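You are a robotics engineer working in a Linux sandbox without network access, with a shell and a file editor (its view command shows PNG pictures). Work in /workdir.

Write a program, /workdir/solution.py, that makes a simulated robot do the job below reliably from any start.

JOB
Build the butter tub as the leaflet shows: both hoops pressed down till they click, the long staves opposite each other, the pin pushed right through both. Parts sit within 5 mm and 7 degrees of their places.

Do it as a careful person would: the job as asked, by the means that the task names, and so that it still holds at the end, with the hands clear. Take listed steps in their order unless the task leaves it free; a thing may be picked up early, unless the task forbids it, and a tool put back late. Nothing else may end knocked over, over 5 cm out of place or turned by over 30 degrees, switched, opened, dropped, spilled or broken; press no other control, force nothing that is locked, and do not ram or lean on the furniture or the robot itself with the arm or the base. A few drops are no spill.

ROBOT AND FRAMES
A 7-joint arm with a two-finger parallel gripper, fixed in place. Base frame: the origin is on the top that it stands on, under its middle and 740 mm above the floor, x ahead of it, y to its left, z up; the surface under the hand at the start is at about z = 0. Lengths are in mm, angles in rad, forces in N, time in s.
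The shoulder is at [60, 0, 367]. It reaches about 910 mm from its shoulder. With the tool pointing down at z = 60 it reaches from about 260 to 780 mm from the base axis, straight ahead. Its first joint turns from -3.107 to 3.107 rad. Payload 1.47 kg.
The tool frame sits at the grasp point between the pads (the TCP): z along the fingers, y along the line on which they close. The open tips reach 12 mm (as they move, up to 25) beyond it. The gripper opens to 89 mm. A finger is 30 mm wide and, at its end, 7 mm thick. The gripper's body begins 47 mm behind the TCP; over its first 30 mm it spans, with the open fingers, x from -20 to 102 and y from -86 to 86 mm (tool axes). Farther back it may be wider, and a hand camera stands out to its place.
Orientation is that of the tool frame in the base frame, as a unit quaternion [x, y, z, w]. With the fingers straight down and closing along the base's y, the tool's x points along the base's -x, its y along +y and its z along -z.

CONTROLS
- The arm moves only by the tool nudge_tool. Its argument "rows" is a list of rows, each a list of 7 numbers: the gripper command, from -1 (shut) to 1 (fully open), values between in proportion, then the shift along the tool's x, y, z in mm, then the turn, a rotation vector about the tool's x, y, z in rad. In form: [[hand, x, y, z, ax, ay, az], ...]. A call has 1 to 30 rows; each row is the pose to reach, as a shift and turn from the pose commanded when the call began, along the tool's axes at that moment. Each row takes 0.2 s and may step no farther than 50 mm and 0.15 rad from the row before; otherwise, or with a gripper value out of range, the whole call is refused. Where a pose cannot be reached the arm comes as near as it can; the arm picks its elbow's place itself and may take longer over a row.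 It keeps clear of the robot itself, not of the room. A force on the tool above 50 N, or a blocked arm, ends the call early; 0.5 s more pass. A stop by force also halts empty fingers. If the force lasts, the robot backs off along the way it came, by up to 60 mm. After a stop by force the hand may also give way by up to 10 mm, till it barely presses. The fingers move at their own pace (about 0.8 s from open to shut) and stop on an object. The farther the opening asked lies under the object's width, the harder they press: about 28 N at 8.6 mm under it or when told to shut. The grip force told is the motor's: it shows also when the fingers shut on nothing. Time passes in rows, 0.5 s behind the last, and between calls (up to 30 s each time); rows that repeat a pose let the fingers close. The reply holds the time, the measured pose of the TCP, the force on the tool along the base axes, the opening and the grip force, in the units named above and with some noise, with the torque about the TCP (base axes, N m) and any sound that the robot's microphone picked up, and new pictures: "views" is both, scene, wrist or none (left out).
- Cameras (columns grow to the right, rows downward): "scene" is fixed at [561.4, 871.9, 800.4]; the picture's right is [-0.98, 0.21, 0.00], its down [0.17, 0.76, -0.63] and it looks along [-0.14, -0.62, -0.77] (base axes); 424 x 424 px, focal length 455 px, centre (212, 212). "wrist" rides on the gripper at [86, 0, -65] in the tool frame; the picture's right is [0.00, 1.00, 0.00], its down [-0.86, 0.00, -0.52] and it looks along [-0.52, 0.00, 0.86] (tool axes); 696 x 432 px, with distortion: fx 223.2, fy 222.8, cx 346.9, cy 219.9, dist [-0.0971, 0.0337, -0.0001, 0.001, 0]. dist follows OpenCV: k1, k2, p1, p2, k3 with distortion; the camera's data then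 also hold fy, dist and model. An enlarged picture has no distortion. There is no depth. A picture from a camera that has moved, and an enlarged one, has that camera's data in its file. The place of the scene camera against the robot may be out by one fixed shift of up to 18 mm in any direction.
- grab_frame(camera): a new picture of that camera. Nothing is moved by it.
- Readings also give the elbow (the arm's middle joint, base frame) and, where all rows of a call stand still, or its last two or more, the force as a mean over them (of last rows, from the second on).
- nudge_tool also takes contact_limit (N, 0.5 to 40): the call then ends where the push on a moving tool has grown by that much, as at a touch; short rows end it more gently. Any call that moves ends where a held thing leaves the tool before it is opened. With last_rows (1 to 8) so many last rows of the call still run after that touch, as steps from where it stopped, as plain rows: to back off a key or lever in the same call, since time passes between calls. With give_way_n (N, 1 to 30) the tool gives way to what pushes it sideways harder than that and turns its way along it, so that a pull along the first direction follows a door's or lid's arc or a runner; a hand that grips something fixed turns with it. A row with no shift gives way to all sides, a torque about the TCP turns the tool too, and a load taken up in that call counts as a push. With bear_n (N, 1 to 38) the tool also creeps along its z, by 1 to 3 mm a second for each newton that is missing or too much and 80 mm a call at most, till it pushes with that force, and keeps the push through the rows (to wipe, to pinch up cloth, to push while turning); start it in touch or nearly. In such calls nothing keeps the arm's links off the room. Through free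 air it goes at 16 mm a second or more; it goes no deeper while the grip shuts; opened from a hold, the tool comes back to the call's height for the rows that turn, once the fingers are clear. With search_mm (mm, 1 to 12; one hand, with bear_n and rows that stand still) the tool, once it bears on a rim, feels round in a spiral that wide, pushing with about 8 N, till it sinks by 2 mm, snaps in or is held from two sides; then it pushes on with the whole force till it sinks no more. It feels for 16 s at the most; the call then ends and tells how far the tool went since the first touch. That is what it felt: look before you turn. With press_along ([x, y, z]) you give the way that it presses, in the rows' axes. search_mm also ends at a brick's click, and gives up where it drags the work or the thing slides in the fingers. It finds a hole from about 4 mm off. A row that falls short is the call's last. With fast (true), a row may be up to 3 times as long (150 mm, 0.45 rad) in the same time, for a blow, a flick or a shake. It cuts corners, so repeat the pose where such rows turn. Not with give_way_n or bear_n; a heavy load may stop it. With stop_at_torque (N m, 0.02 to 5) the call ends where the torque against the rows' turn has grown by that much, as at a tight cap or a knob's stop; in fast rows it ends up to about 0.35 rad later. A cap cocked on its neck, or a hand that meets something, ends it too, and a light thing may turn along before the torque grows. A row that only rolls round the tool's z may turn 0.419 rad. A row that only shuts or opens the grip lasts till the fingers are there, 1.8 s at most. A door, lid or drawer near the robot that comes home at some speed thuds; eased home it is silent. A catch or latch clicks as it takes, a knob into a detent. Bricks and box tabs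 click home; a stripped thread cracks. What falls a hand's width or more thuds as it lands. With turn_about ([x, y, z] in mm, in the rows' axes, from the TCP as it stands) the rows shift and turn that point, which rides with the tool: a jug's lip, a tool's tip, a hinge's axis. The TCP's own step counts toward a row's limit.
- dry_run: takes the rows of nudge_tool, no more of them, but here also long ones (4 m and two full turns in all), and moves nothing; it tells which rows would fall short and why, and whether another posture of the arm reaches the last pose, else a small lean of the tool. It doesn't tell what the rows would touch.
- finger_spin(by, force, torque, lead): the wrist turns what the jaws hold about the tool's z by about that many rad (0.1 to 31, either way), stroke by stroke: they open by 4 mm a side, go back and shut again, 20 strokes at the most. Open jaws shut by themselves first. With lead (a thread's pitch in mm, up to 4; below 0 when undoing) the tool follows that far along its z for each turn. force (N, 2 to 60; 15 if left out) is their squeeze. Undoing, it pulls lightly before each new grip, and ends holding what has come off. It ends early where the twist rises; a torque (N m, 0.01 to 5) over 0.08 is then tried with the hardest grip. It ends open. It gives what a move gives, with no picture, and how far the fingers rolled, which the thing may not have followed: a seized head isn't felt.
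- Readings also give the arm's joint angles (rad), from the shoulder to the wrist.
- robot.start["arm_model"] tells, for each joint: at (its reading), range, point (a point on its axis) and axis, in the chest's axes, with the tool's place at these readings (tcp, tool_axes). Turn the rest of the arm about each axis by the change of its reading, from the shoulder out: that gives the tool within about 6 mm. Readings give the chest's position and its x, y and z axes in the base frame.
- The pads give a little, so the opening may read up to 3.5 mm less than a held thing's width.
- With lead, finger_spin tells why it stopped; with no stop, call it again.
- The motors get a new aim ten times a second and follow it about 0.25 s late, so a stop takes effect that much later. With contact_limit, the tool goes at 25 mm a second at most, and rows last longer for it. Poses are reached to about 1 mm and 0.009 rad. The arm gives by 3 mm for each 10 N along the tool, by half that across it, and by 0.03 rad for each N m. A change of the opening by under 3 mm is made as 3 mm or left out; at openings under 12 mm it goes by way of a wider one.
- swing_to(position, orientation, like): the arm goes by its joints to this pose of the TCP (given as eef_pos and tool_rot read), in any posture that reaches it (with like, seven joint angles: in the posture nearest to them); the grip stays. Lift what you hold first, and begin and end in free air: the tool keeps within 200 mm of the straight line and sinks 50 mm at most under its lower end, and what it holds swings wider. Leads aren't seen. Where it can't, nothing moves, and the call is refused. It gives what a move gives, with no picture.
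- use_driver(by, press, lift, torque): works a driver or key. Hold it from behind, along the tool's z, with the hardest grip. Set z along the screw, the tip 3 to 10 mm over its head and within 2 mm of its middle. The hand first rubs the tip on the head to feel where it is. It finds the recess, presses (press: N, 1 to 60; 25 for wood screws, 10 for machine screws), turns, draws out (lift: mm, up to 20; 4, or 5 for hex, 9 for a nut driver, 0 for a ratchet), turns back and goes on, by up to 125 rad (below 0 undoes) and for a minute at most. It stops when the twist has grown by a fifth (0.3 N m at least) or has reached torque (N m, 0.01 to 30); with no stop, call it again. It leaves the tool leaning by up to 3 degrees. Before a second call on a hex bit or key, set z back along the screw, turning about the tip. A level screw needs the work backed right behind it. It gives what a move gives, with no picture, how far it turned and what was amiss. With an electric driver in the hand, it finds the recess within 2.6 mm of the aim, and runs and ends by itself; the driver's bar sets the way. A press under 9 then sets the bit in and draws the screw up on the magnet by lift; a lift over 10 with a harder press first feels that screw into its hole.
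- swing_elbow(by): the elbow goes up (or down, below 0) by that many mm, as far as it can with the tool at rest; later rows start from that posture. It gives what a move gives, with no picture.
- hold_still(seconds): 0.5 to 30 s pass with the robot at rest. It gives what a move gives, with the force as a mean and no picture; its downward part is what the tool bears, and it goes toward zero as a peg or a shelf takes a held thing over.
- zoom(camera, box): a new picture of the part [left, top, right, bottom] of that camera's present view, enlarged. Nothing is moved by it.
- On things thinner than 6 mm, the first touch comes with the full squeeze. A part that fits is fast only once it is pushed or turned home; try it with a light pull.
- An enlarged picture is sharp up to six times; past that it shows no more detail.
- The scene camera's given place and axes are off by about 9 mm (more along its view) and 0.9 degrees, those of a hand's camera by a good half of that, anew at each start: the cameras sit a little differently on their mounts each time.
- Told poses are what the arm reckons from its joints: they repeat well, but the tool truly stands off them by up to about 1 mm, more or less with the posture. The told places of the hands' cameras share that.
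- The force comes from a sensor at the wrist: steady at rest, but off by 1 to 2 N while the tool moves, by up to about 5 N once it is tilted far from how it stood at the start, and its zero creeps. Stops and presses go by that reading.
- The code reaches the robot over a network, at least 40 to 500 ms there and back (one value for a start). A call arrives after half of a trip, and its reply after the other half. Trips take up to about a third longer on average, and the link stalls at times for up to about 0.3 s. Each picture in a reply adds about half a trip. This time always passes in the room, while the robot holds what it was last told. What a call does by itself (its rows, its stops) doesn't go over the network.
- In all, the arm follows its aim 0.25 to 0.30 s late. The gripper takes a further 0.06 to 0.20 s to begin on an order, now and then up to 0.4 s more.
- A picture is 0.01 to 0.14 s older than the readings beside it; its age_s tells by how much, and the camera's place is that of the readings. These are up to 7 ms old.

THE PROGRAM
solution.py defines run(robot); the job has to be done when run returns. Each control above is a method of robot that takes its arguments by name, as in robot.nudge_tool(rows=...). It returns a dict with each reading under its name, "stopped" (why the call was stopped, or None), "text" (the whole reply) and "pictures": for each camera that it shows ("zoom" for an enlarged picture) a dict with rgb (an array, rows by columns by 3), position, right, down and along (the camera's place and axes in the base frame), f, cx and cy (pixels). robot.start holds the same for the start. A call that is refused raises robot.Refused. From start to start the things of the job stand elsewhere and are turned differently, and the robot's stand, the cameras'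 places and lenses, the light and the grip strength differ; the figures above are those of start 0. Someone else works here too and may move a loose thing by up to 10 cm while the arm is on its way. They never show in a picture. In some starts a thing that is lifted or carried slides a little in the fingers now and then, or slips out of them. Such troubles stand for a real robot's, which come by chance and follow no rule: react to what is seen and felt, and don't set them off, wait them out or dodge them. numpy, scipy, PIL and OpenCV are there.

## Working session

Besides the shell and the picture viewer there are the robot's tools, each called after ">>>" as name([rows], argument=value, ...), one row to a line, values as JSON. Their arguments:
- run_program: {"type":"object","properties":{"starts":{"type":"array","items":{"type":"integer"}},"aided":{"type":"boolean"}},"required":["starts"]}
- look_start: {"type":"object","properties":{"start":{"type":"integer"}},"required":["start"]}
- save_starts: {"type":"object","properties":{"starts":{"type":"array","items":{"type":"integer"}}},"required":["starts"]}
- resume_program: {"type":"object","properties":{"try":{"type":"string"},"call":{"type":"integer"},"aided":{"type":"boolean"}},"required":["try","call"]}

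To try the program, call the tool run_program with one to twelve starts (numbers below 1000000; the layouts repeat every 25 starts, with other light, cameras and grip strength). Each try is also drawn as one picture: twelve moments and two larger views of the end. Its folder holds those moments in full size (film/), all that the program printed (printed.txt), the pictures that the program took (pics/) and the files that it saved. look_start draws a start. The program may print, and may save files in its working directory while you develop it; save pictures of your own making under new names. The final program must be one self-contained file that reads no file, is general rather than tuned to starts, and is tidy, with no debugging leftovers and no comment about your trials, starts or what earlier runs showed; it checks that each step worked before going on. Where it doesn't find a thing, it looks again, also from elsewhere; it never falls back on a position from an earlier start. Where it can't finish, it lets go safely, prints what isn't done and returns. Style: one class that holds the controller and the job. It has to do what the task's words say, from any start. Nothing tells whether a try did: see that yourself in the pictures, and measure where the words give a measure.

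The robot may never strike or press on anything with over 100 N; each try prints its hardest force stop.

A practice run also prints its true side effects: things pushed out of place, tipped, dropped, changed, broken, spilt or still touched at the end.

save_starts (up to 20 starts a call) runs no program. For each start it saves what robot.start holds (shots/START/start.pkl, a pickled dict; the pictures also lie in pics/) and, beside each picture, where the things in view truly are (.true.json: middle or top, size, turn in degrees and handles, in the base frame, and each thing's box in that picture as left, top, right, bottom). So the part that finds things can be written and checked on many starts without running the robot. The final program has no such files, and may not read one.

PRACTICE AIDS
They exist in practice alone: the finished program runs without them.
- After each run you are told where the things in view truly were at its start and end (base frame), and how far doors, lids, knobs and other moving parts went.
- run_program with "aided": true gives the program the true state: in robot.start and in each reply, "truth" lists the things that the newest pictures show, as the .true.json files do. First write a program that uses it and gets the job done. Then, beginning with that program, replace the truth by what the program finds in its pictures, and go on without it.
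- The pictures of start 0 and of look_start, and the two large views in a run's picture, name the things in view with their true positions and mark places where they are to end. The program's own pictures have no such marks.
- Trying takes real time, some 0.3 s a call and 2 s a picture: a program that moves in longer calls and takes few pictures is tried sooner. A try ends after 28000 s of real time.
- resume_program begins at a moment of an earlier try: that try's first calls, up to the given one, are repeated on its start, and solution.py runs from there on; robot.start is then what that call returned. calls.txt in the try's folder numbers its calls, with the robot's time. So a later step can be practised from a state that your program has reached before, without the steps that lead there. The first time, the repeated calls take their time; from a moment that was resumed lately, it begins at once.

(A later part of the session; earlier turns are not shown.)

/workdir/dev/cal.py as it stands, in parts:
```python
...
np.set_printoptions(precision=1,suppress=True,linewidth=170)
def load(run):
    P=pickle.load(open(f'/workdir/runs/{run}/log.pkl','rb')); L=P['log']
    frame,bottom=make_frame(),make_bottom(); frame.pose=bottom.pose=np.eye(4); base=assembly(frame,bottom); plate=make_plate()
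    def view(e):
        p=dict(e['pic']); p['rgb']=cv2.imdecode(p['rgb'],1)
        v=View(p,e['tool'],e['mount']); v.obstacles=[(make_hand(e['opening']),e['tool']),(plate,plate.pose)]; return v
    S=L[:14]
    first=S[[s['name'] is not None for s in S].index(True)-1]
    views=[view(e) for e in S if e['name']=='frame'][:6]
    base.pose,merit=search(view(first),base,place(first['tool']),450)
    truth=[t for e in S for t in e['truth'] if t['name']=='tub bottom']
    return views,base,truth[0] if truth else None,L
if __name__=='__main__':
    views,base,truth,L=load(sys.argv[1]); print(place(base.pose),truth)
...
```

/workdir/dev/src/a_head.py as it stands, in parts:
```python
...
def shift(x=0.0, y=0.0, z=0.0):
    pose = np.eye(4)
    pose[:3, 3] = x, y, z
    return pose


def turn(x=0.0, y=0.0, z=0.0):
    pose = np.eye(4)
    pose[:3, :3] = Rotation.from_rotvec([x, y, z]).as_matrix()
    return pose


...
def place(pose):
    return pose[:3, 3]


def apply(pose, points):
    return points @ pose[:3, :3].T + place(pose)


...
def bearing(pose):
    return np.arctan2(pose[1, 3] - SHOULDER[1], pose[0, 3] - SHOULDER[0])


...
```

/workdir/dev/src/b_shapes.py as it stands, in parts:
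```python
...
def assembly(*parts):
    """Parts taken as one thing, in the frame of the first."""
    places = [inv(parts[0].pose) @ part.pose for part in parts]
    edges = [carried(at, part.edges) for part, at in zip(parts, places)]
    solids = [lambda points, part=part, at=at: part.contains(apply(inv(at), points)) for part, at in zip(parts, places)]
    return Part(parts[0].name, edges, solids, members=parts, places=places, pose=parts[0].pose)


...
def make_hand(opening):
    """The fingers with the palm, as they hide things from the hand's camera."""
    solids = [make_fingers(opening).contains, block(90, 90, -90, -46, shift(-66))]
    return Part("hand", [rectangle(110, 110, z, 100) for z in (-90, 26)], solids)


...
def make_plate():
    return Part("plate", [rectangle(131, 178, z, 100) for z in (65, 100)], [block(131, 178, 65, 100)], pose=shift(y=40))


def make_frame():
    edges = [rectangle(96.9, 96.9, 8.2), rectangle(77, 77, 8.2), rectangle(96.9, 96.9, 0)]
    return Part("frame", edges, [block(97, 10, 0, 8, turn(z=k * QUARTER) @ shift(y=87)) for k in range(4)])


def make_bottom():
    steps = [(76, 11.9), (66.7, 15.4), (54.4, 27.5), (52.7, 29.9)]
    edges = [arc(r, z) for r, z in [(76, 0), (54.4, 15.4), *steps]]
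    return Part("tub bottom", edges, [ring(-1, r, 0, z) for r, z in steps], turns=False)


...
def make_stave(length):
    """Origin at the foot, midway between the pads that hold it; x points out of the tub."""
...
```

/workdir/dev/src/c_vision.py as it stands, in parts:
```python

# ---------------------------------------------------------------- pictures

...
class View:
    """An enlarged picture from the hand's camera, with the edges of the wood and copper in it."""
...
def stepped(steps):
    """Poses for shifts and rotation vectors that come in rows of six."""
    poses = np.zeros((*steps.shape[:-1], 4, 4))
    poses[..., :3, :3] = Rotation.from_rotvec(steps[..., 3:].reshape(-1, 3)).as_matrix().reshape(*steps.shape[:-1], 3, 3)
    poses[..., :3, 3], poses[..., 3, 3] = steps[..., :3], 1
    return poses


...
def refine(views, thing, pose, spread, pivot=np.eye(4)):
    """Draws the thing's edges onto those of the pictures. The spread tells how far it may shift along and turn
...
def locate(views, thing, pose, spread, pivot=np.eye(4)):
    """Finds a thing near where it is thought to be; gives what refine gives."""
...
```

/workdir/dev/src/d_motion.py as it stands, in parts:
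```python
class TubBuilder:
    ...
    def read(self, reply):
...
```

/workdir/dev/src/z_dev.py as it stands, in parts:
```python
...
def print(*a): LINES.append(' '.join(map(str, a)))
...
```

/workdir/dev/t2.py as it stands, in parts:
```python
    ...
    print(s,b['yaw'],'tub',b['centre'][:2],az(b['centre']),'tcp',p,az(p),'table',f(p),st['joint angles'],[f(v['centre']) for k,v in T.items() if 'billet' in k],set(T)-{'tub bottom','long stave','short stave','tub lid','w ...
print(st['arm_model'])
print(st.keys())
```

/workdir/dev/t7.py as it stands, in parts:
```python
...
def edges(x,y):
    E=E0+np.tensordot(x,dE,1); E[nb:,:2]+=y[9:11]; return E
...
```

View /workdir/dev/a.png

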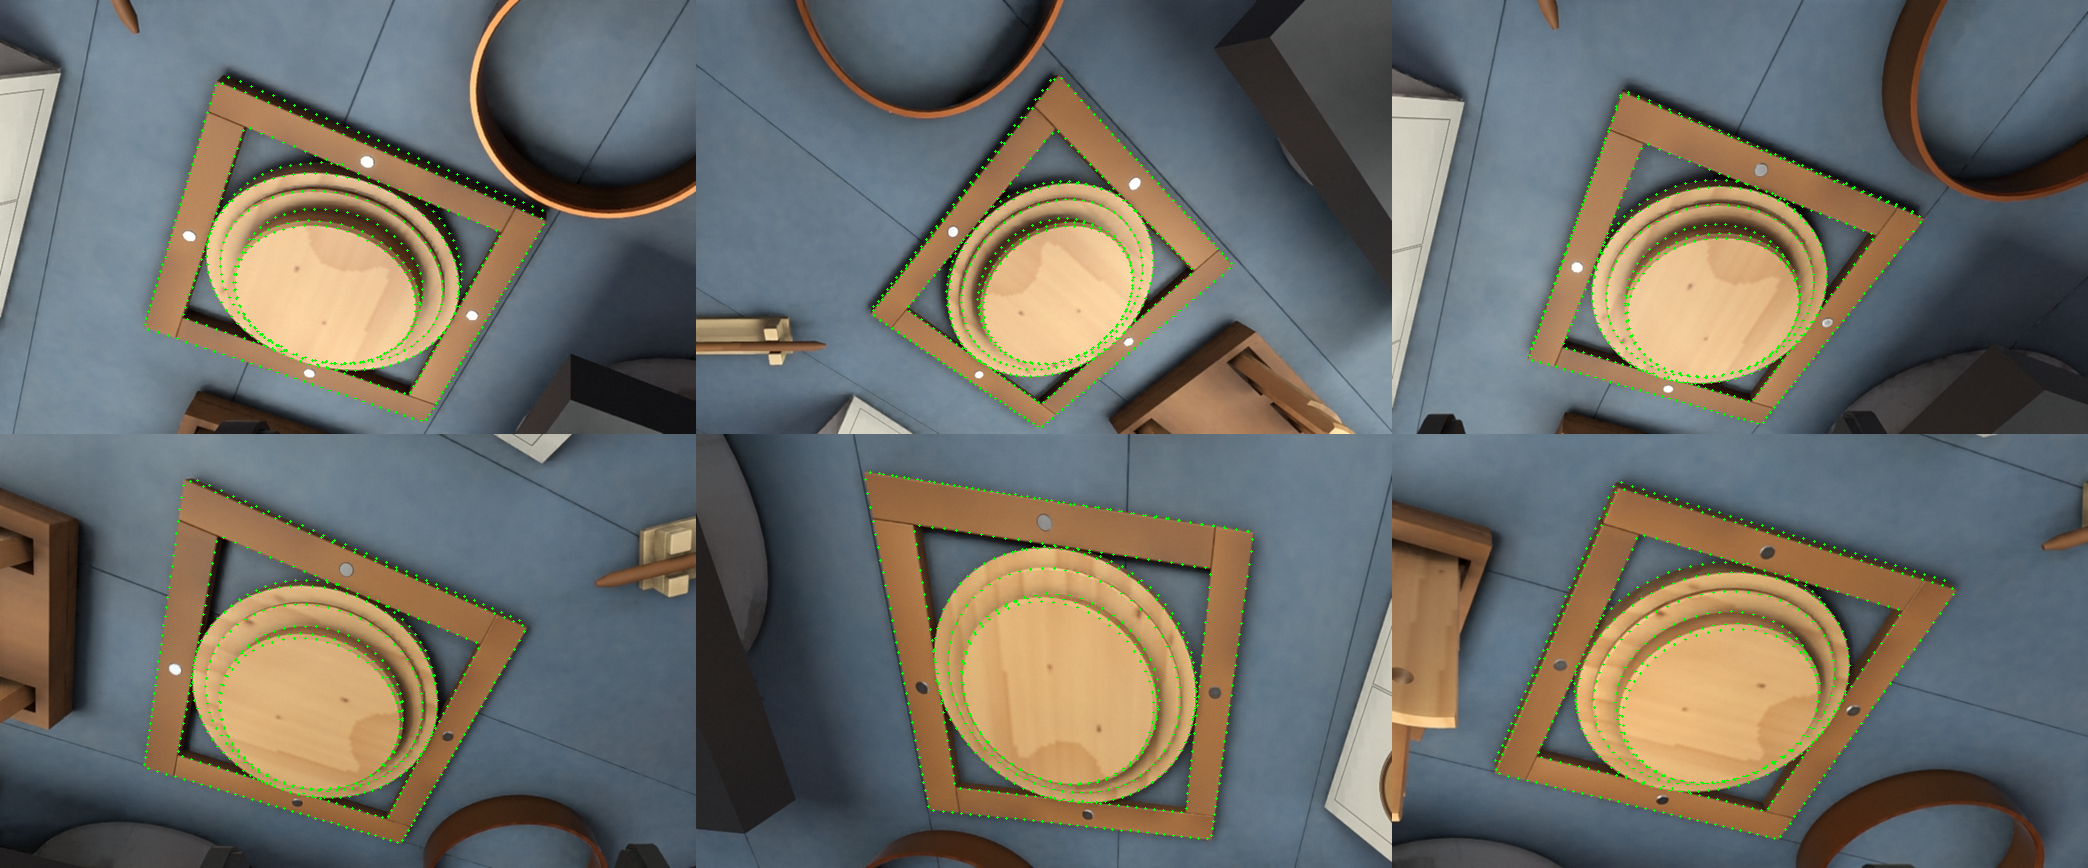

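```bash
cd /workdir/dev; cat > cal2.py <<'EOF'
import sys,os,glob
os.environ['OMP_NUM_THREADS']='1'; os.environ['OPENBLAS_NUM_THREADS']='1'
exec(open('/workdir/dev/cal.py').read().split("if __name__")[0])
cv2.setNumThreads(1)
def job(run):
    try:
        P=pickle.load(open(f'/workdir/runs/{run}/log.pkl','rb')); L=P['log']; plate=make_plate()
        frame,bottom=make_frame(),make_bottom(); frame.pose=bottom.pose=np.eye(4); base=assembly(frame,bottom)
        def view(e):
            p=dict(e['pic']); p['rgb']=cv2.imdecode(p['rgb'],1)
            v=View(p,e['tool'],e['mount']); v.obstacles=[(make_hand(e['opening']),e['tool']),(plate,plate.pose)]; return v
        base.pose=next(e['poses'][0] for e in L if e['poses'][0] is not None)
        out=dict(run=run,base=base.pose,marks=base.edges[::10],views=[],holds=[],lens={k:v for k,v in P['start']['pictures']['wrist'].items() if k!='rgb'})
        out['truth']=next(t['centre'] for e in L for t in e['truth'] if t['name']=='tub bottom')
        for e in [e for e in L[:14] if e['name']=='frame'][:6]:
            v=view(e); pose,_=locate([v],base,base.pose,(10,10,6,.01,.01,.03)); pose,s=refine([v],base,pose,(8,8,8,.05,.05,.05))
            out['views'].append(dict(hand=v.hand,mount=e['mount'],seen=inv(v.pose)@pose,share=s,f=v.f,tool=e['tool'],joints=e['joints']))
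        for a,e in zip(L,L[1:]):
            if e['held'] is not None and a['held'] is None and e['name'].endswith('stave') and len(out['holds'])<4:
                st=make_stave(138 if e['name'].startswith('long') else 100); v=view(e); p0=e['tool']@e['held']
                pose,s=locate([v],st,p0,(2,2,2,.01,.01,.01),inv(e['held']))
                out['holds'].append(dict(hand=v.hand,mount=e['mount'],seen=inv(v.pose)@pose,share=s,f=v.f,tool=e['tool'],held=e['held'],marks=st.edges[::10]))
        return out
    except Exception as x: print(run,repr(x))
if __name__=='__main__':
    from multiprocessing import Pool
    runs=['082_start735']+[os.path.basename(os.path.dirname(f)) for f in sorted(glob.glob('/workdir/runs/07[4-9]*/log.pkl'))]
    seen=set(); runs=[r for r in runs if r[4:] not in seen and not seen.add(r[4:])]
    with Pool(2) as p: R=[r for r in p.map(job,runs,1) if r]
    pickle.dump(R,open('cal.pkl','wb')); print(len(R))
EOF
time timeout 400 python cal2.py
```

```text
42
real	1m0.513s
user	1m47.876s
sys	0m4.129s
```

```bash
cd /workdir/dev; cat > cal3.py <<'EOF'
exec(open('/workdir/dev/cal.py').read().split("def load")[0])
R=pickle.load(open('cal.pkl','rb'))
def proj(T,marks,f):
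    p=apply(T,marks[:,:3]); return f*p[:,:2]/p[:,2:]
def fit(r,free_f=False,arm=None,prior=None,px=1.0,use=range(6)):
    V=[v for k,v in enumerate(r['views']) if v['share']>.5 and k in use]; n=len(V)
    obs=[proj(v['seen'],r['marks'],v['f']) for v in V]
    def res(x):
        c=stepped(x[:6]); pose=r['base']@shift(*x[6:8])@turn(z=x[8]); out=[]
        for k,(v,o) in enumerate(zip(V,obs)):
            a=stepped(x[10+6*k:16+6*k]*arm) if arm is not None else np.eye(4)
            out.append((proj(inv(v['hand']@a@v['mount']@c)@pose,r['marks'],v['f']*(1+x[9]*free_f))-o).ravel()/px)
        out.append(x[9:])
        if prior is not None: out.append(x[:6]/prior)
        return np.concatenate(out)
    s=least_squares(res,np.zeros(10+6*n*(arm is not None)),x_scale='jac',loss='soft_l1' if arm is None else 'linear')
    return s.x,np.sqrt(np.mean(res(s.x)[:sum(o.size for o in obs)]**2))*px
def near(r,x,free_f):
    E=[]
    for h in r['holds']:
        if h['share']<.55: continue
        cam=h['hand']@r['views'][0]['mount']@stepped(x[:6]); o=proj(h['seen'],h['marks'],h['f'])
        def res(y): return (proj(inv(cam)@h['tool']@stepped(y)@h['held'],h['marks'],h['f']*(1+x[9]*free_f))-o).ravel()
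        E.append(least_squares(res,np.zeros(6),x_scale='jac').x)
    return np.median(E,0)*[1,1,1,1e3,1e3,1e3] if E else np.full(6,np.nan)
def report(name,show=False,**k):
    rows=[]
    for r in R:
        x,rms=fit(r,**k); e=near(r,x,k.get('free_f',0)); pose=r['base']@shift(*x[6:8])
        rows.append(np.r_[e,(place(pose)-r['truth'])[:2]])
        if show: print(r['run'],'c',x[:3],x[3:6]*1e3,'f%',round(x[9]*k.get('free_f',0)*100,2),'rms',round(rms,2),'near',e,rows[-1][6:],round(r['lens']['f'],1))
    rows=np.array(rows); np.set_printoptions(precision=2)
    print(name,'735:',rows[0],'\n    mean',np.nanmean(rows,0),'sd',np.nanstd(rows,0),'max',np.nanmax(abs(rows-np.nanmean(rows,0)),0)); np.set_printoptions(precision=1)
if __name__=='__main__':
    report('now',True); report('free f',True,free_f=0.02)
EOF
time python cal3.py | cut -c1-190
```

```text
082_start735 c [-0.9 -9.8 -0.1] [-2.  -7.1  8.7] f% 0.0 rms 0.7 near [-0.   2.8 -0.9 15.2  4.3 12. ] [ 0.7 -1.8] 223.2
074_start600 c [ 1.3  0.7 -9. ] [-5.9 -5.5  3.5] f% 0.0 rms 0.23 near [ 0.3 -0.1 -0.1 -1.3 -2.  -1.2] [0.7 0. ] 223.2
074_start601 c [-3.4 -0.7 -8.1] [ 4.9 -4.1 -2.4] f% 0.0 rms 0.34 near [ 0.2  0.6 -0.1  4.4 -1.2 -9.4] [ 0.2 -0. ] 223.2
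074_start602 c [ 2.5  2.1 -7.1] [-0.6 -3.2  0.3] f% 0.0 rms 0.26 near [ 0.6  0.1 -0.8  2.5 -3.   8.1] [-0.3  0.3] 223.2
074_start603 c [-1.   4.7  3.3] [ 0.8 -3.3  8.7] f% 0.0 rms 0.33 near [ 0.1 -0.7  2.9 -4.5 -2.1  2.9] [0.9 0.5] 223.2
074_start604 c [-1.6 -0.8 -2. ] [ 1.2  3.1 -6.4] f% 0.0 rms 0.4 near [-0.4  0.3 -0.5  8.7  2.4  3.9] [ 0.3 -0.1] 223.2
074_start605 c [-0.5  2.2 -1.4] [ 6.  -3.2 -5.4] f% 0.0 rms 0.39 near [-0.4  0.9 -0.3  3.3  2.5  2.8] [-0.7  0. ] 223.2
074_start606 c [ 1.7 -0.7 -3.6] [ 3.9 -4.9 -0.1] f% 0.0 rms 0.34 near [-0.2  0.9  0.3  9.6  4.7  8.8] [-0.8 -1. ] 223.2
074_start608 c [-1.1 -1.6  4.8] [ -6.1 -12.1   1.8] f% 0.0 rms 0.63 near [ 0.2  0.3 -1.  -3.2  0.3  4.7] [-0.4  0.9] 223.2
074_start609 c [-0.9  1.3  9.3] [ 6.1 -4.7  2.6] f% 0.0 rms 0.21 near [-0.5  0.1 -0.2 -0.5  1.2 -4.8] [-0.2  0.1] 223.2
075_start607 c [ 2.6  2.9 -2.8] [  2.3   3.8 -11.9] f% 0.0 rms 0.46 near [ 0.2 -0.6 -0.  -0.9 -2.7 -2.7] [0.  0.2] 223.2
075_start610 c [-0.8 -5.7 -4.9] [ 2.1  0.3 -4.7] f% 0.0 rms 0.42 near [-0.4  1.3 -0.3  4.1  0.8  6.5] [-0.6  0.1] 223.2
075_start611 c [-7.7 -1.1 -5.5] [ 5.  -6.4  4. ] f% 0.0 rms 0.36 near [-0.4  0.7  0.1  7.1 -0.1  8.4] [-0.9  0.2] 223.2
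075_start612 c [ 4.7 -5.7  2.3] [4.6 7.5 6. ] f% 0.0 rms 0.32 near [-0.4  0.3 -0.1  0.9 -3.1  5.4] [0.1 0.1] 223.2
075_start613 c [-2.4 -2.6  2.7] [  0.7   4.5 -11.7] f% 0.0 rms 0.27 near [-0.5 -0.9  0.6 -5.3  0.5  0.2] [0.2 0.2] 223.2
075_start614 c [-5.3 -0.2  2.6] [ 0.9  5.  -3.2] f% 0.0 rms 0.21 near [ 1.3 -0.  -1.3  2.2 -7.9  7.2] [0.2 0.9] 223.2
075_start615 c [ 1.8 -1.2  9.1] [-0.7 -6.   7.7] f% 0.0 rms 0.3 near [-0.3  0.4  0.3  0.7 -1.1 -0. ] [ 0.5 -0.3] 223.2
076_start616 c [ 1.1  5.7 -0.4] [-2.8 -7.   6.4] f% 0.0 rms 0.41 near [-0.1 -0.6 -0.2 -3.7 -0.4  3.6] [0.7 0.4] 223.2
076_start617 c [ 0.7 -4.9  4.2] [-7.7  3.9 -3.8] f% 0.0 rms 0.51 near [ 0.6 -0.4 -0.6 -1.  -2.6 12.6] [0.7 0.4] 223.2
076_start618 c [ 0.1 -3.   1.4] [-3.8  5.9 -2.2] f% 0.0 rms 0.32 near [-0.6  0.1  0.3 -3.3  0.3  2.1] [-0.3  0.2] 223.2
076_start619 c [-0.6 -2.4  3.2] [ 2.5  4.3 -7.9] f% 0.0 rms 0.29 near [-0.4 -0.2  0.2  2.3  2.7 -1. ] [0.1 0.2] 223.2
076_start620 c [-4.4  2.5  0.1] [-3.5 -7.5  9.4] f% 0.0 rms 0.25 near [-0.1 -0.4 -0.  -0.3 -1.8  3. ] [-0.2  0.3] 223.2
076_start621 c [ 0.4  2.6 -7. ] [-0.9 -2.1 -1.4] f% 0.0 rms 0.32 near [-0.5 -0.3  0.5 -2.9 -1.6  1.6] [0.  0.1] 223.2
076_start622 c [ 1.  -6.6  4.9] [8.9 0.3 4.6] f% 0.0 rms 0.31 near [-0.5  0.1  0.7  1.6  2.1  4. ] [ 0.5 -0.5] 223.2
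077_start623 c [ 1.5 -0.8  8.6] [  4.4 -12.7  -3.3] f% 0.0 rms 0.19 near [-0.1  0.4  0.1  4.6  1.  -2.4] [0.1 0.3] 223.2
077_start624 c [ 2.1 -4.9 11.5] [ 1.9  4.6 -8. ] f% 0.0 rms 0.26 near [-0.7  0.4  0.   3.8  0.4 -4.9] [-0.3  0.3] 223.2
077_start625 c [ 2.9 -0.4 11. ] [ -6.5 -13.1   2.6] f% 0.0 rms 0.3 near [ 0.4 -0.5 -0.7 -3.1  2.6 -2.9] [1.2 0.3] 223.2
077_start626 c [ 3.5 -4.4  1.9] [-12.8  -2.3  -3. ] f% 0.0 rms 0.22 near [ 0.1  0.3 -0.3  3.4 -1.1 -1.2] [0.1 0. ] 223.2
077_start627 c [  1.1   0.  -10. ] [  5.7 -13.1   5.6] f% 0.0 rms 0.28 near [-0.4 -0.4  0.7  0.1 -0.5  0.8] [0.5 0.4] 223.2
077_start628 c [  5.2  -0.6 -15.1] [-2.8 -4.3 -0.6] f% 0.0 rms 0.29 near [ 0.4  0.1 -0.6 -2.8 -0.6  1.9] [-0.1  0.3] 223.2
077_start629 c [-4.5 -0.6 -2.3] [6.1 3.4 3.5] f% 0.0 rms 0.23 near [ 0.1 -0.3  0.1  0.1 -0.   3.5] [0.7 0.3] 223.2
078_start630 c [-1.4 -0.  -6. ] [-2.8 -1.4 -6.3] f% 0.0 rms 0.31 near [-0.2  1.2 -0.1  8.5  2.  -2.1] [ 0.3 -0.5] 223.2
078_start631 c [  3.2  -2.2 -11.6] [  1.4 -10.6  -8. ] f% 0.0 rms 0.35 near [ 0.   0.1  0.1  1.5 -3.2 -0.7] [-0.1  0.1] 223.2
078_start632 c [ 4.   3.  -6.7] [-0.7  5.2  1.9] f% 0.0 rms 0.2 near [-0.2 -0.3  0.5 -2.1 -0.7  3.1] [0.1 0.2] 223.2
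078_start633 c [-3.8 -1.4 -4.4] [6.6 1.8 1.4] f% 0.0 rms 0.32 near [-0.3  0.3 -0.3 -1.1 -3.8  6.8] [-0.7  0.2] 223.2
078_start634 c [  0.1  -1.7 -13.4] [-2.1 -7.1  3.8] f% 0.0 rms 0.33 near [-0.3  1.1 -0.1 10.6 -3.6 -7. ] [-0.7  0. ] 223.2
079_start635 c [-4.2 -0.7 -1.9] [0.9 7.7 6.6] f% 0.0 rms 0.45 near [-0.6 -0.6  0.3 -3.3 -0.9  3.9] [-0.2  0.6] 223.2
079_start636 c [ 4.2  0.3 -7. ] [3.3 1.1 7.7] f% 0.0 rms 0.28 near [-0.6  0.6  0.2  2.8  0.8 -0.3] [-0.3 -0.5] 223.2
079_start637 c [-1.   0.4  5.3] [ 1.3 -0.3  3.7] f% 0.0 rms 0.25 near [-0.5  0.6  0.1  2.6  1.5  3.6] [-0.4 -0.1] 223.2
079_start638 c [-1.3 -1.7  0.8] [ 5.4 -0.9 -0.4] f% 0.0 rms 0.33 near [-0.5  0.5  0.5  1.   3.5  0.1] [-0.1 -0.3] 223.2
079_start639 c [ 2.3 -0.1  1. ] [ 4.3 -5.1 -3.1] f% 0.0 rms 0.28 near [-0.4  0.7  0.6  2.4  0.8  2. ] [0.2 0. ] 223.2
079_start640 c [-0.5 -2.1  5.7] [ 8.4 13.9  3.5] f% 0.0 rms 0.27 near [-0.9 -0.1  1.   0.4  0.6  1.8] [-0.4 -0.2] 223.2
now 735: [-0.03  2.81 -0.92 15.17  4.3  12.02  0.75 -1.78] 
    mean [-0.16  0.21  0.04  1.54 -0.22  2.01  0.03  0.07] sd [0.41 0.67 0.66 4.36 2.42 4.61 0.49 0.45] max [ 1.43  2.61  2.81 13.63  7.71 11.45  1.18  1.85]
082_start735 c [-0.9 -9.8  0.3] [-1.9 -7.1  8.7] f% -0.1 rms 0.7 near [-0.2  2.8 -0.7 15.1  4.3 12. ] [ 0.8 -1.8] 223.2
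074_start600 c [ 1.3  0.8 -9.2] [-5.9 -5.5  3.5] f% 0.04 rms 0.23 near [ 0.3 -0.1 -0.2 -1.3 -2.  -1.3] [0.7 0. ] 223.2
074_start601 c [-3.4 -0.7 -7.7] [ 4.8 -4.1 -2.4] f% -0.1 rms 0.34 near [ 0.1  0.6  0.1  4.3 -1.4 -9.4] [ 0.2 -0. ] 223.2
074_start602 c [ 2.5  1.9 -6.2] [-0.9 -3.2  0.3] f% -0.26 rms 0.24 near [ 0.4  0.1 -0.2  2.5 -3.4  8.1] [-0.3  0.3] 223.2
074_start603 c [-1.   4.7  2.6] [ 0.8 -3.3  8.7] f% 0.21 rms 0.32 near [ 0.3 -0.7  2.4 -4.5 -2.   3. ] [0.9 0.5] 223.2
074_start604 c [-1.6 -0.8 -1.7] [ 1.3  3.1 -6.4] f% -0.09 rms 0.4 near [-0.5  0.3 -0.3  8.7  2.4  3.9] [ 0.3 -0.1] 223.2
074_start605 c [-0.5  2.2  0.6] [ 6.1 -3.1 -5.4] f% -0.57 rms 0.35 near [-1.   0.8  0.9  3.2  2.4  2.8] [-0.6 -0. ] 223.2
074_start606 c [ 1.7 -0.8 -3.4] [ 3.8 -4.9 -0.1] f% -0.07 rms 0.33 near [-0.3  0.9  0.4  9.6  4.6  8.8] [-0.8 -1. ] 223.2
074_start608 c [-1.2 -1.6  9.3] [ -5.6 -12.1   2. ] f% -1.3 rms 0.47 near [-1.3  0.2  1.7 -3.5 -0.2  4.9] [-0.2  0.7] 223.2
074_start609 c [-0.9  1.3  9.4] [ 6.1 -4.7  2.6] f% -0.03 rms 0.21 near [-0.5  0.1 -0.2 -0.5  1.2 -4.8] [-0.2  0.1] 223.2
075_start607 c [ 2.6  2.9 -3.1] [  2.3   3.8 -11.9] f% 0.09 rms 0.46 near [ 0.2 -0.6 -0.2 -0.9 -2.7 -2.7] [-0.   0.2] 223.2
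075_start610 c [-0.8 -5.8 -5.3] [ 2.   0.3 -4.7] f% 0.11 rms 0.42 near [-0.2  1.3 -0.5  4.1  0.8  6.6] [-0.6  0.1] 223.2
075_start611 c [-7.7 -1.1 -5.6] [ 5.1 -6.4  4. ] f% 0.03 rms 0.36 near [-0.4  0.7  0.   7.1 -0.1  8.4] [-0.9  0.2] 223.2
075_start612 c [ 4.7 -5.8  2.7] [4.6 7.5 6. ] f% -0.12 rms 0.32 near [-0.5  0.3  0.2  0.9 -3.3  5.5] [0.2 0.1] 223.2
075_start613 c [-2.4 -2.6  1.3] [  0.7   4.4 -11.7] f% 0.43 rms 0.22 near [-0.  -0.9 -0.3 -5.2  0.8  0.2] [0.1 0.2] 223.2
075_start614 c [-5.3 -0.2  2.3] [ 0.9  5.  -3.2] f% 0.09 rms 0.21 near [ 1.3 -0.  -1.5  2.2 -7.9  7.2] [0.2 0.9] 223.2
075_start615 c [ 1.8 -1.   8.1] [-0.3 -6.   7.7] f% 0.3 rms 0.26 near [-0.1  0.4 -0.4  0.7 -0.6 -0.1] [ 0.5 -0.3] 223.2
076_start616 c [1.1 5.5 1.1] [-3.  -7.   6.4] f% -0.44 rms 0.37 near [-0.4 -0.6  0.7 -3.6 -0.8  3.6] [0.7 0.4] 223.2
076_start617 c [ 0.7 -5.1  5.7] [-8.2  4.  -3.8] f% -0.45 rms 0.46 near [ 0.3 -0.4  0.4 -1.1 -3.4 12.5] [0.7 0.4] 223.2
076_start618 c [ 0.1 -3.   1.3] [-3.8  5.9 -2.2] f% 0.01 rms 0.32 near [-0.6  0.1  0.3 -3.3  0.3  2.1] [-0.3  0.2] 223.2
076_start619 c [-0.6 -2.5  3.6] [ 2.4  4.3 -7.9] f% -0.13 rms 0.28 near [-0.6 -0.2  0.5  2.3  2.5 -0.9] [0.1 0.2] 223.2
076_start620 c [-4.4  2.6 -0.2] [-3.4 -7.5  9.4] f% 0.11 rms 0.25 near [-0.  -0.4 -0.3 -0.2 -1.6  3. ] [-0.3  0.3] 223.2
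076_start621 c [ 0.4  2.6 -8.3] [-0.9 -2.1 -1.5] f% 0.38 rms 0.3 near [-0.1 -0.3 -0.3 -2.8 -1.5  1.7] [-0.   0.1] 223.2
076_start622 c [ 1.  -6.5  4.4] [9.  0.3 4.6] f% 0.17 rms 0.3 near [-0.4  0.1  0.4  1.6  2.5  4. ] [ 0.5 -0.4] 223.2
077_start623 c [ 1.5 -0.8  7.7] [  4.2 -12.7  -3.3] f% 0.28 rms 0.17 near [ 0.3  0.4 -0.5  4.5  1.1 -2.4] [0.  0.3] 223.2
077_start624 c [ 2.1 -4.8 10.6] [ 2.   4.5 -8. ] f% 0.23 rms 0.23 near [-0.4  0.4 -0.6  3.8  0.7 -5. ] [-0.3  0.3] 223.2
077_start625 c [ 2.9 -0.4 11. ] [ -6.5 -13.1   2.6] f% 0.01 rms 0.3 near [ 0.4 -0.5 -0.7 -3.1  2.6 -2.9] [1.2 0.3] 223.2
077_start626 c [ 3.5 -4.5  2.4] [-12.9  -2.3  -3. ] f% -0.13 rms 0.21 near [ 0.   0.3 -0.   3.4 -1.3 -1.2] [0.2 0. ] 223.2
077_start627 c [  1.2   0.3 -11.5] [  6.2 -13.2   5.6] f% 0.42 rms 0.2 near [-0.1 -0.4 -0.2  0.1  0.4  0.8] [0.4 0.4] 223.2
077_start628 c [  5.2  -0.6 -14.2] [-2.7 -4.3 -0.7] f% -0.26 rms 0.28 near [ 0.1  0.1 -0.  -2.7 -0.7  2. ] [-0.   0.3] 223.2
077_start629 c [-4.5 -0.6 -2.7] [6.1 3.4 3.5] f% 0.1 rms 0.23 near [ 0.2 -0.3 -0.1  0.2  0.   3.5] [0.7 0.3] 223.2
078_start630 c [-1.4 -0.  -7.1] [-2.8 -1.4 -6.3] f% 0.3 rms 0.3 near [ 0.1  1.2 -0.7  8.5  2.1 -2.1] [ 0.3 -0.5] 223.2
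078_start631 c [  3.3  -2.  -13.1] [  1.9 -10.6  -8. ] f% 0.41 rms 0.31 near [ 0.3  0.1 -0.8  1.5 -2.5 -0.8] [-0.1  0.1] 223.2
078_start632 c [ 4.  3. -7.] [-0.7  5.2  1.9] f% 0.08 rms 0.2 near [-0.1 -0.3  0.4 -2.1 -0.7  3.1] [0.1 0.2] 223.2
078_start633 c [-3.8 -1.3 -4.6] [6.6 1.8 1.4] f% 0.06 rms 0.32 near [-0.2  0.3 -0.4 -1.1 -3.8  6.8] [-0.7  0.2] 223.2
078_start634 c [  0.1  -1.6 -14.5] [-2.  -7.   3.8] f% 0.31 rms 0.31 near [-0.   1.1 -0.7 10.6 -3.4 -7.1] [-0.7  0.1] 223.2
079_start635 c [-4.2 -0.7 -1.8] [0.9 7.7 6.6] f% -0.03 rms 0.45 near [-0.6 -0.6  0.4 -3.3 -0.9  3.9] [-0.2  0.6] 223.2
079_start636 c [ 4.2  0.4 -7.3] [3.4 1.  7.7] f% 0.11 rms 0.28 near [-0.5  0.6 -0.1  2.7  1.  -0.4] [-0.3 -0.5] 223.2
079_start637 c [-1.   0.5  5. ] [ 1.2 -0.3  3.7] f% 0.1 rms 0.25 near [-0.4  0.6 -0.1  2.6  1.5  3.6] [-0.4 -0.1] 223.2
079_start638 c [-1.3 -1.7 -0. ] [ 5.4 -0.9 -0.4] f% 0.24 rms 0.32 near [-0.3  0.5 -0.   1.   3.6  0.1] [-0.2 -0.3] 223.2
079_start639 c [2.3 0.  0.1] [ 4.4 -5.1 -3.1] f% 0.24 rms 0.27 near [-0.1  0.7  0.1  2.4  1.1  2. ] [0.1 0. ] 223.2
079_start640 c [-0.5 -2.   5.3] [ 8.5 13.9  3.5] f% 0.13 rms 0.27 near [-0.8 -0.1  0.7  0.4  0.8  1.8] [-0.4 -0.2] 223.2
free f 735: [-0.17  2.81 -0.7  15.14  4.28 12.02  0.77 -1.79] 
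    mean [-0.15  0.21 -0.01  1.55 -0.17  2.02  0.03  0.07] sd [0.44 0.67 0.66 4.35 2.44 4.62 0.49 0.45] max [ 1.49  2.6   2.43 13.6   7.69 11.45  1.18  1.86]
real	0m4.017s
user	0m4.056s
sys	0m0.075s
```

```bash
cd /workdir/dev; cat > cal4.py <<'EOF'
exec(open('/workdir/dev/cal3.py').read().split("if __name__")[0])
AM=pickle.load(open('/workdir/runs/082_start735/log.pkl','rb'))['start']['arm_model']
def axes(q):
    T=np.eye(4); out=[]
    for j,a in zip(AM['joints'],q):
        p=apply(T,np.array(j['point'],float)); w=T[:3,:3]@np.array(j['axis'],float); out.append((p+[0,0,367],w))
        T=shift(*p)@turn(*w*(a-j['at']))@shift(*-p)@T
    return out
def fit(r,arm=None,prior=None,px=1.0,pol=None,joint=None,free_f=0,tilt=None):
    V=[v for k,v in enumerate(r['views']) if v['share']>.5]; n=len(V)
    obs=[proj(v['seen'],r['marks'],v['f']) for v in V]
    J=[np.array([np.r_[np.cross(w,place(v['tool'])-p),w] for p,w in axes(v['joints'])]).T for v in V] if joint is not None else None
    def res(x):
        c=stepped(x[:6]); pose=r['base']@shift(*x[6:8])@turn(z=x[8]); out=[]
        if tilt is not None: pose=pose@stepped(x[10:16]*tilt)
        for k,(v,o) in enumerate(zip(V,obs)):
            h=v['hand']
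            if pol is not None:
                F=shift(*place(h))@turn(z=bearing(h)); h=F@stepped(x[10:16]*pol)@inv(F)@h
            if joint is not None:
                F=shift(*place(h)); h=F@stepped(J[k]@(x[10:17]*joint))@inv(F)@h
            if arm is not None: h=h@stepped(x[17+6*k:23+6*k]*arm)
            out.append((proj(inv(h@v['mount']@c)@pose,r['marks'],v['f'])-o).ravel()/px)
        out.append(x[9:])
        if prior is not None: out.append(x[:6]/prior)
        return np.concatenate(out)
    s=least_squares(res,np.zeros(17+6*n*(arm is not None)),x_scale='jac')
    return s.x,np.sqrt(np.mean(res(s.x)[:sum(o.size for o in obs)]**2))*px
if __name__=='__main__':
    print(str(AM)[:400])
    A=np.array
    report('plain')
    report('arm .5/1',arm=A([.5,.5,.5,.001,.001,.001]),px=1)
    report('arm .5/3',arm=A([.5,.5,.5,.003,.003,.003]),px=1)
    report('pol',pol=A([1,1,1,.003,.003,.003]),px=2)
    report('pol rot',pol=A([0,0,0,.005,.005,0]),px=2)
    report('tilt',tilt=A([0,0,0,.005,.005,0]),px=2)
    report('prior',prior=A([3,3,7,.006,.006,.006]),px=4)
EOF
time python cal4.py | cut -c1-400
```

```text
{'at': [0.19879, 0.12165, 0.41347, 2.08811, -0.06894, 0.94091, -2.49669], 'range': [[-3.05433, 3.05433], [-2.02458, 2.05949], [-3.05433, 3.05433], [-0.05236, 3.15905], [-3.05433, 3.05433], [-1.65806, 3.10669], [-3.05433, 3.05433]], 'point': [[60.0, 0.0, 0.0], [60.0, 0.0, 0.0], [94.9, 7.0, 290.9], [137.5, 37.1, 285.0], [398.1, 227.4, 146.4], [398.1, 227.4, 146.4], [459.1, 272.9, 49.5]], 'axis': [[0
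plain 735: [-0.01  2.76 -0.95 14.86  4.35 12.11  0.78 -1.77] 
    mean [-0.17  0.2   0.04  1.53 -0.21  2.02  0.03  0.07] sd [0.41 0.67 0.66 4.33 2.43 4.62 0.49 0.45] max [ 1.43  2.55  2.81 13.33  7.7  11.44  1.18  1.85]
arm .5/1 735: [-0.87  0.81 -1.16  8.63  7.57 12.23  0.94 -1.22] 
    mean [-0.56  0.02 -0.2   0.81  1.64  2.14  0.06  0.1 ] sd [0.41 0.34 0.59 3.37 2.56 4.59 0.44 0.37] max [ 1.31  0.8   2.76  9.03  7.5  11.08  1.1   1.32]
arm .5/3 735: [-1.01  0.4  -1.14  7.87  8.02 11.21  0.95 -0.67] 
    mean [-0.56 -0.02 -0.3   0.69  1.91  1.98  0.18  0.05] sd [0.41 0.29 0.6  3.26 2.58 4.52 0.34 0.3 ] max [ 1.28  0.65  2.77  8.95  7.35 10.61  0.85  0.97]
pol 735: [-0.69  1.1  -0.41  8.68  7.11 11.    0.46 -1.32] 
    mean [-0.13  0.14  0.04  1.29 -0.35  1.89  0.04  0.1 ] sd [0.38 0.38 0.59 3.48 2.67 4.87 0.53 0.54] max [ 1.41  0.96  2.84  9.31  7.69 12.61  1.89  1.52]
pol rot 735: [-0.63  1.08 -0.31  8.59  6.78  5.34  0.86  0.1 ] 
    mean [-0.16  0.14  0.04  1.29 -0.24  1.77  0.05  0.12] sd [0.36 0.39 0.59 3.46 2.86 4.66 0.46 0.33] max [ 1.34  0.95  2.77  9.29  7.38 12.52  1.43  0.83]
tilt 735: [-0.02  2.74 -0.95 14.82  4.38 12.11  0.78 -1.78] 
    mean [-0.15  0.2   0.04  1.53 -0.26  2.02  0.03  0.07] sd [0.41 0.66 0.66 4.32 2.43 4.62 0.5  0.45] max [ 1.43  2.54  2.81 13.28  7.71 11.45  1.18  1.86]
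prior 735: [-0.2   2.74 -1.07 14.86  5.11 11.86  0.76 -1.79] 
    mean [-0.17  0.19  0.04  1.5  -0.19  2.    0.03  0.07] sd [0.4  0.66 0.68 4.31 2.46 4.62 0.49 0.45] max [ 1.44  2.55  2.88 13.37  7.75 11.38  1.18  1.86]
real	0m29.515s
user	0m55.873s
sys	0m0.125s
```

```bash
cd /workdir/dev; cat > cal5.py <<'EOF'
import os; os.environ['OPENBLAS_NUM_THREADS']='1'
exec(open('/workdir/dev/cal4.py').read().split("if __name__")[0])
def axes(q):
    T=np.eye(4); out=[]
    for p,w,at,a in zip(AM['point'],AM['axis'],AM['at'],q):
        p=apply(T,np.array(p,float)); w=T[:3,:3]@np.array(w,float); out.append((p+[0,0,367],w))
        T=shift(*p)@turn(*w*(a-at))@shift(*-p)@T
    return out
A=np.array; ROT=A([0,0,0,.005,.005,0])
T=[('joint 2',dict(joint=.002,px=2)),('joint 1 +arm',dict(joint=.001,arm=A([.2,.2,.2,.001,.001,.001]),px=2)),
   ('pol+arm .3/1',dict(pol=ROT,arm=A([.3,.3,.3,.001,.001,.001]),px=2)),
   ('pol+arm .3/2',dict(pol=ROT,arm=A([.3,.3,.3,.002,.002,.002]),px=2)),
   ('pol+arm .5/0',dict(pol=ROT,arm=A([.5,.5,.5,0,0,0]),px=2)),
   ('pol+arm 0/2',dict(pol=ROT,arm=A([0,0,0,.002,.002,.002]),px=2)),
   ('arm 0/3',dict(arm=A([0,0,0,.003,.003,.003]),px=2)),
   ('arm .3/3 px2',dict(arm=A([.3,.3,.3,.003,.003,.003]),px=2)),
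   ('arm .5/3 px4',dict(arm=A([.5,.5,.5,.003,.003,.003]),px=4)),
   ('pol3',dict(pol=A([0,0,0,.005,.005,.005]),px=2)),]
def job(t):
    import io,contextlib
    s=io.StringIO()
    with contextlib.redirect_stdout(s): report(t[0],**t[1])
    return s.getvalue()
from multiprocessing import Pool
with Pool(2) as p: print(''.join(p.map(job,T,1)))
EOF
time python cal5.py | cut -c1-400
```

```text
Traceback (most recent call last):
  File "/workdir/dev/cal5.py", line 2, in <module>
    exec(open('/workdir/dev/cal4.py').read().split("if __name__")[0])
    ~~~~^^^^^^^^^^^^^^^^^^^^^^^^^^^^^^^^^^^^^^^^^^^^^^^^^^^^^^^^^^^^^
  File "<string>", line 1
    exec(open('/workdir/dev/cal3.py').read().split("
                                                   ^
SyntaxError: unterminated string literal (detected at line 1)

real	0m0.044s
user	0m0.040s
sys	0m0.005s
```

```bash
cd /workdir/dev; sed -i '2s/.*/exec(open("\/workdir\/dev\/cal4.py").read().rsplit("if __name__",1)[0])/' cal5.py; time python cal5.py | cut -c1-400
```

```text
joint 2 735: [-0.45  1.03 -0.45  7.86  6.41  2.26  0.79  0.09] 
    mean [-0.28  0.14  0.25  1.23  0.09  1.64  0.2   0.17] sd [0.39 0.4  0.65 3.45 2.57 4.52 0.48 0.39] max [ 1.42  0.95  2.69  9.11  7.43 12.44  1.54  1.28]
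joint 1 +arm 735: [-0.53  1.01 -0.95  8.32  6.56  8.34  0.62 -0.83] 
    mean [-0.38  0.08  0.02  1.05  0.64  1.84  0.13  0.09] sd [0.38 0.36 0.59 3.39 2.52 4.52 0.35 0.35] max [ 1.37  0.93  2.67  8.51  7.5  11.64  0.91  0.92]
pol+arm .3/1 735: [-0.8   0.49 -0.71  6.51  7.72  7.44  0.8  -0.27] 
    mean [-0.35  0.04 -0.1   0.89  0.6   1.79  0.14  0.1 ] sd [0.38 0.28 0.59 3.1  2.69 4.67 0.32 0.29] max [ 1.35  0.53  2.79  8.04  7.53 11.98  0.7   0.78]
pol+arm .3/2 735: [-0.9   0.31 -0.84  5.79  8.17  8.67  0.83 -0.32] 
    mean [-0.42  0.01 -0.15  0.76  0.9   1.86  0.18  0.08] sd [0.39 0.26 0.6  3.02 2.68 4.66 0.3  0.29] max [ 1.33  0.53  2.78  8.04  7.46 11.81  0.71  0.82]
pol+arm .5/0 735: [-0.84  0.47 -0.74  6.63  7.77  7.06  0.78 -0.42] 
    mean [-0.36  0.03 -0.13  0.88  0.57  1.82  0.17  0.09] sd [0.38 0.27 0.59 3.1  2.71 4.67 0.33 0.3 ] max [ 1.37  0.52  2.8   7.89  7.62 12.05  0.73  0.84]
pol+arm 0/2 735: [-0.86  0.33 -0.8   5.71  8.1   8.62  0.82 -0.23] 
    mean [-0.4   0.01 -0.12  0.75  0.84  1.82  0.16  0.09] sd [0.39 0.26 0.6  3.03 2.68 4.66 0.3  0.28] max [ 1.33  0.54  2.77  8.09  7.42 11.98  0.71  0.77]
arm 0/3 735: [-0.75  0.48 -1.02  7.27  7.22 12.36  1.   -0.89] 
    mean [-0.49  0.01 -0.12  0.86  1.37  2.04  0.1   0.09] sd [0.41 0.3  0.6  3.24 2.57 4.6  0.41 0.32] max [ 1.31  0.74  2.74  8.92  7.41 11.32  1.04  0.98]
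arm .3/3 px2 735: [-0.79  0.53 -1.06  7.55  7.36 12.28  0.99 -0.93] 
    mean [-0.51  0.02 -0.15  0.86  1.46  2.05  0.1   0.09] sd [0.41 0.3  0.59 3.26 2.57 4.59 0.41 0.32] max [ 1.3   0.74  2.74  8.93  7.42 11.22  1.04  1.01]
arm .5/3 px4 735: [-0.56  0.97 -0.99  8.69  6.46 12.53  0.94 -1.3 ] 
    mean [-0.44  0.07 -0.09  1.03  1.06  2.07  0.05  0.09] sd [0.4  0.36 0.59 3.44 2.51 4.64 0.46 0.38] max [ 1.36  0.9   2.76  8.96  7.62 11.54  1.14  1.39]
pol3 735: [-0.63  1.08 -0.31  8.59  6.78  5.26  0.86  0.1 ] 
    mean [-0.16  0.14  0.04  1.29 -0.23  1.7   0.05  0.12] sd [0.36 0.39 0.59 3.46 2.86 4.69 0.46 0.33] max [ 1.34  0.95  2.77  9.29  7.38 12.32  1.43  0.83]

real	0m39.223s
user	1m13.290s
sys	0m0.463s
```

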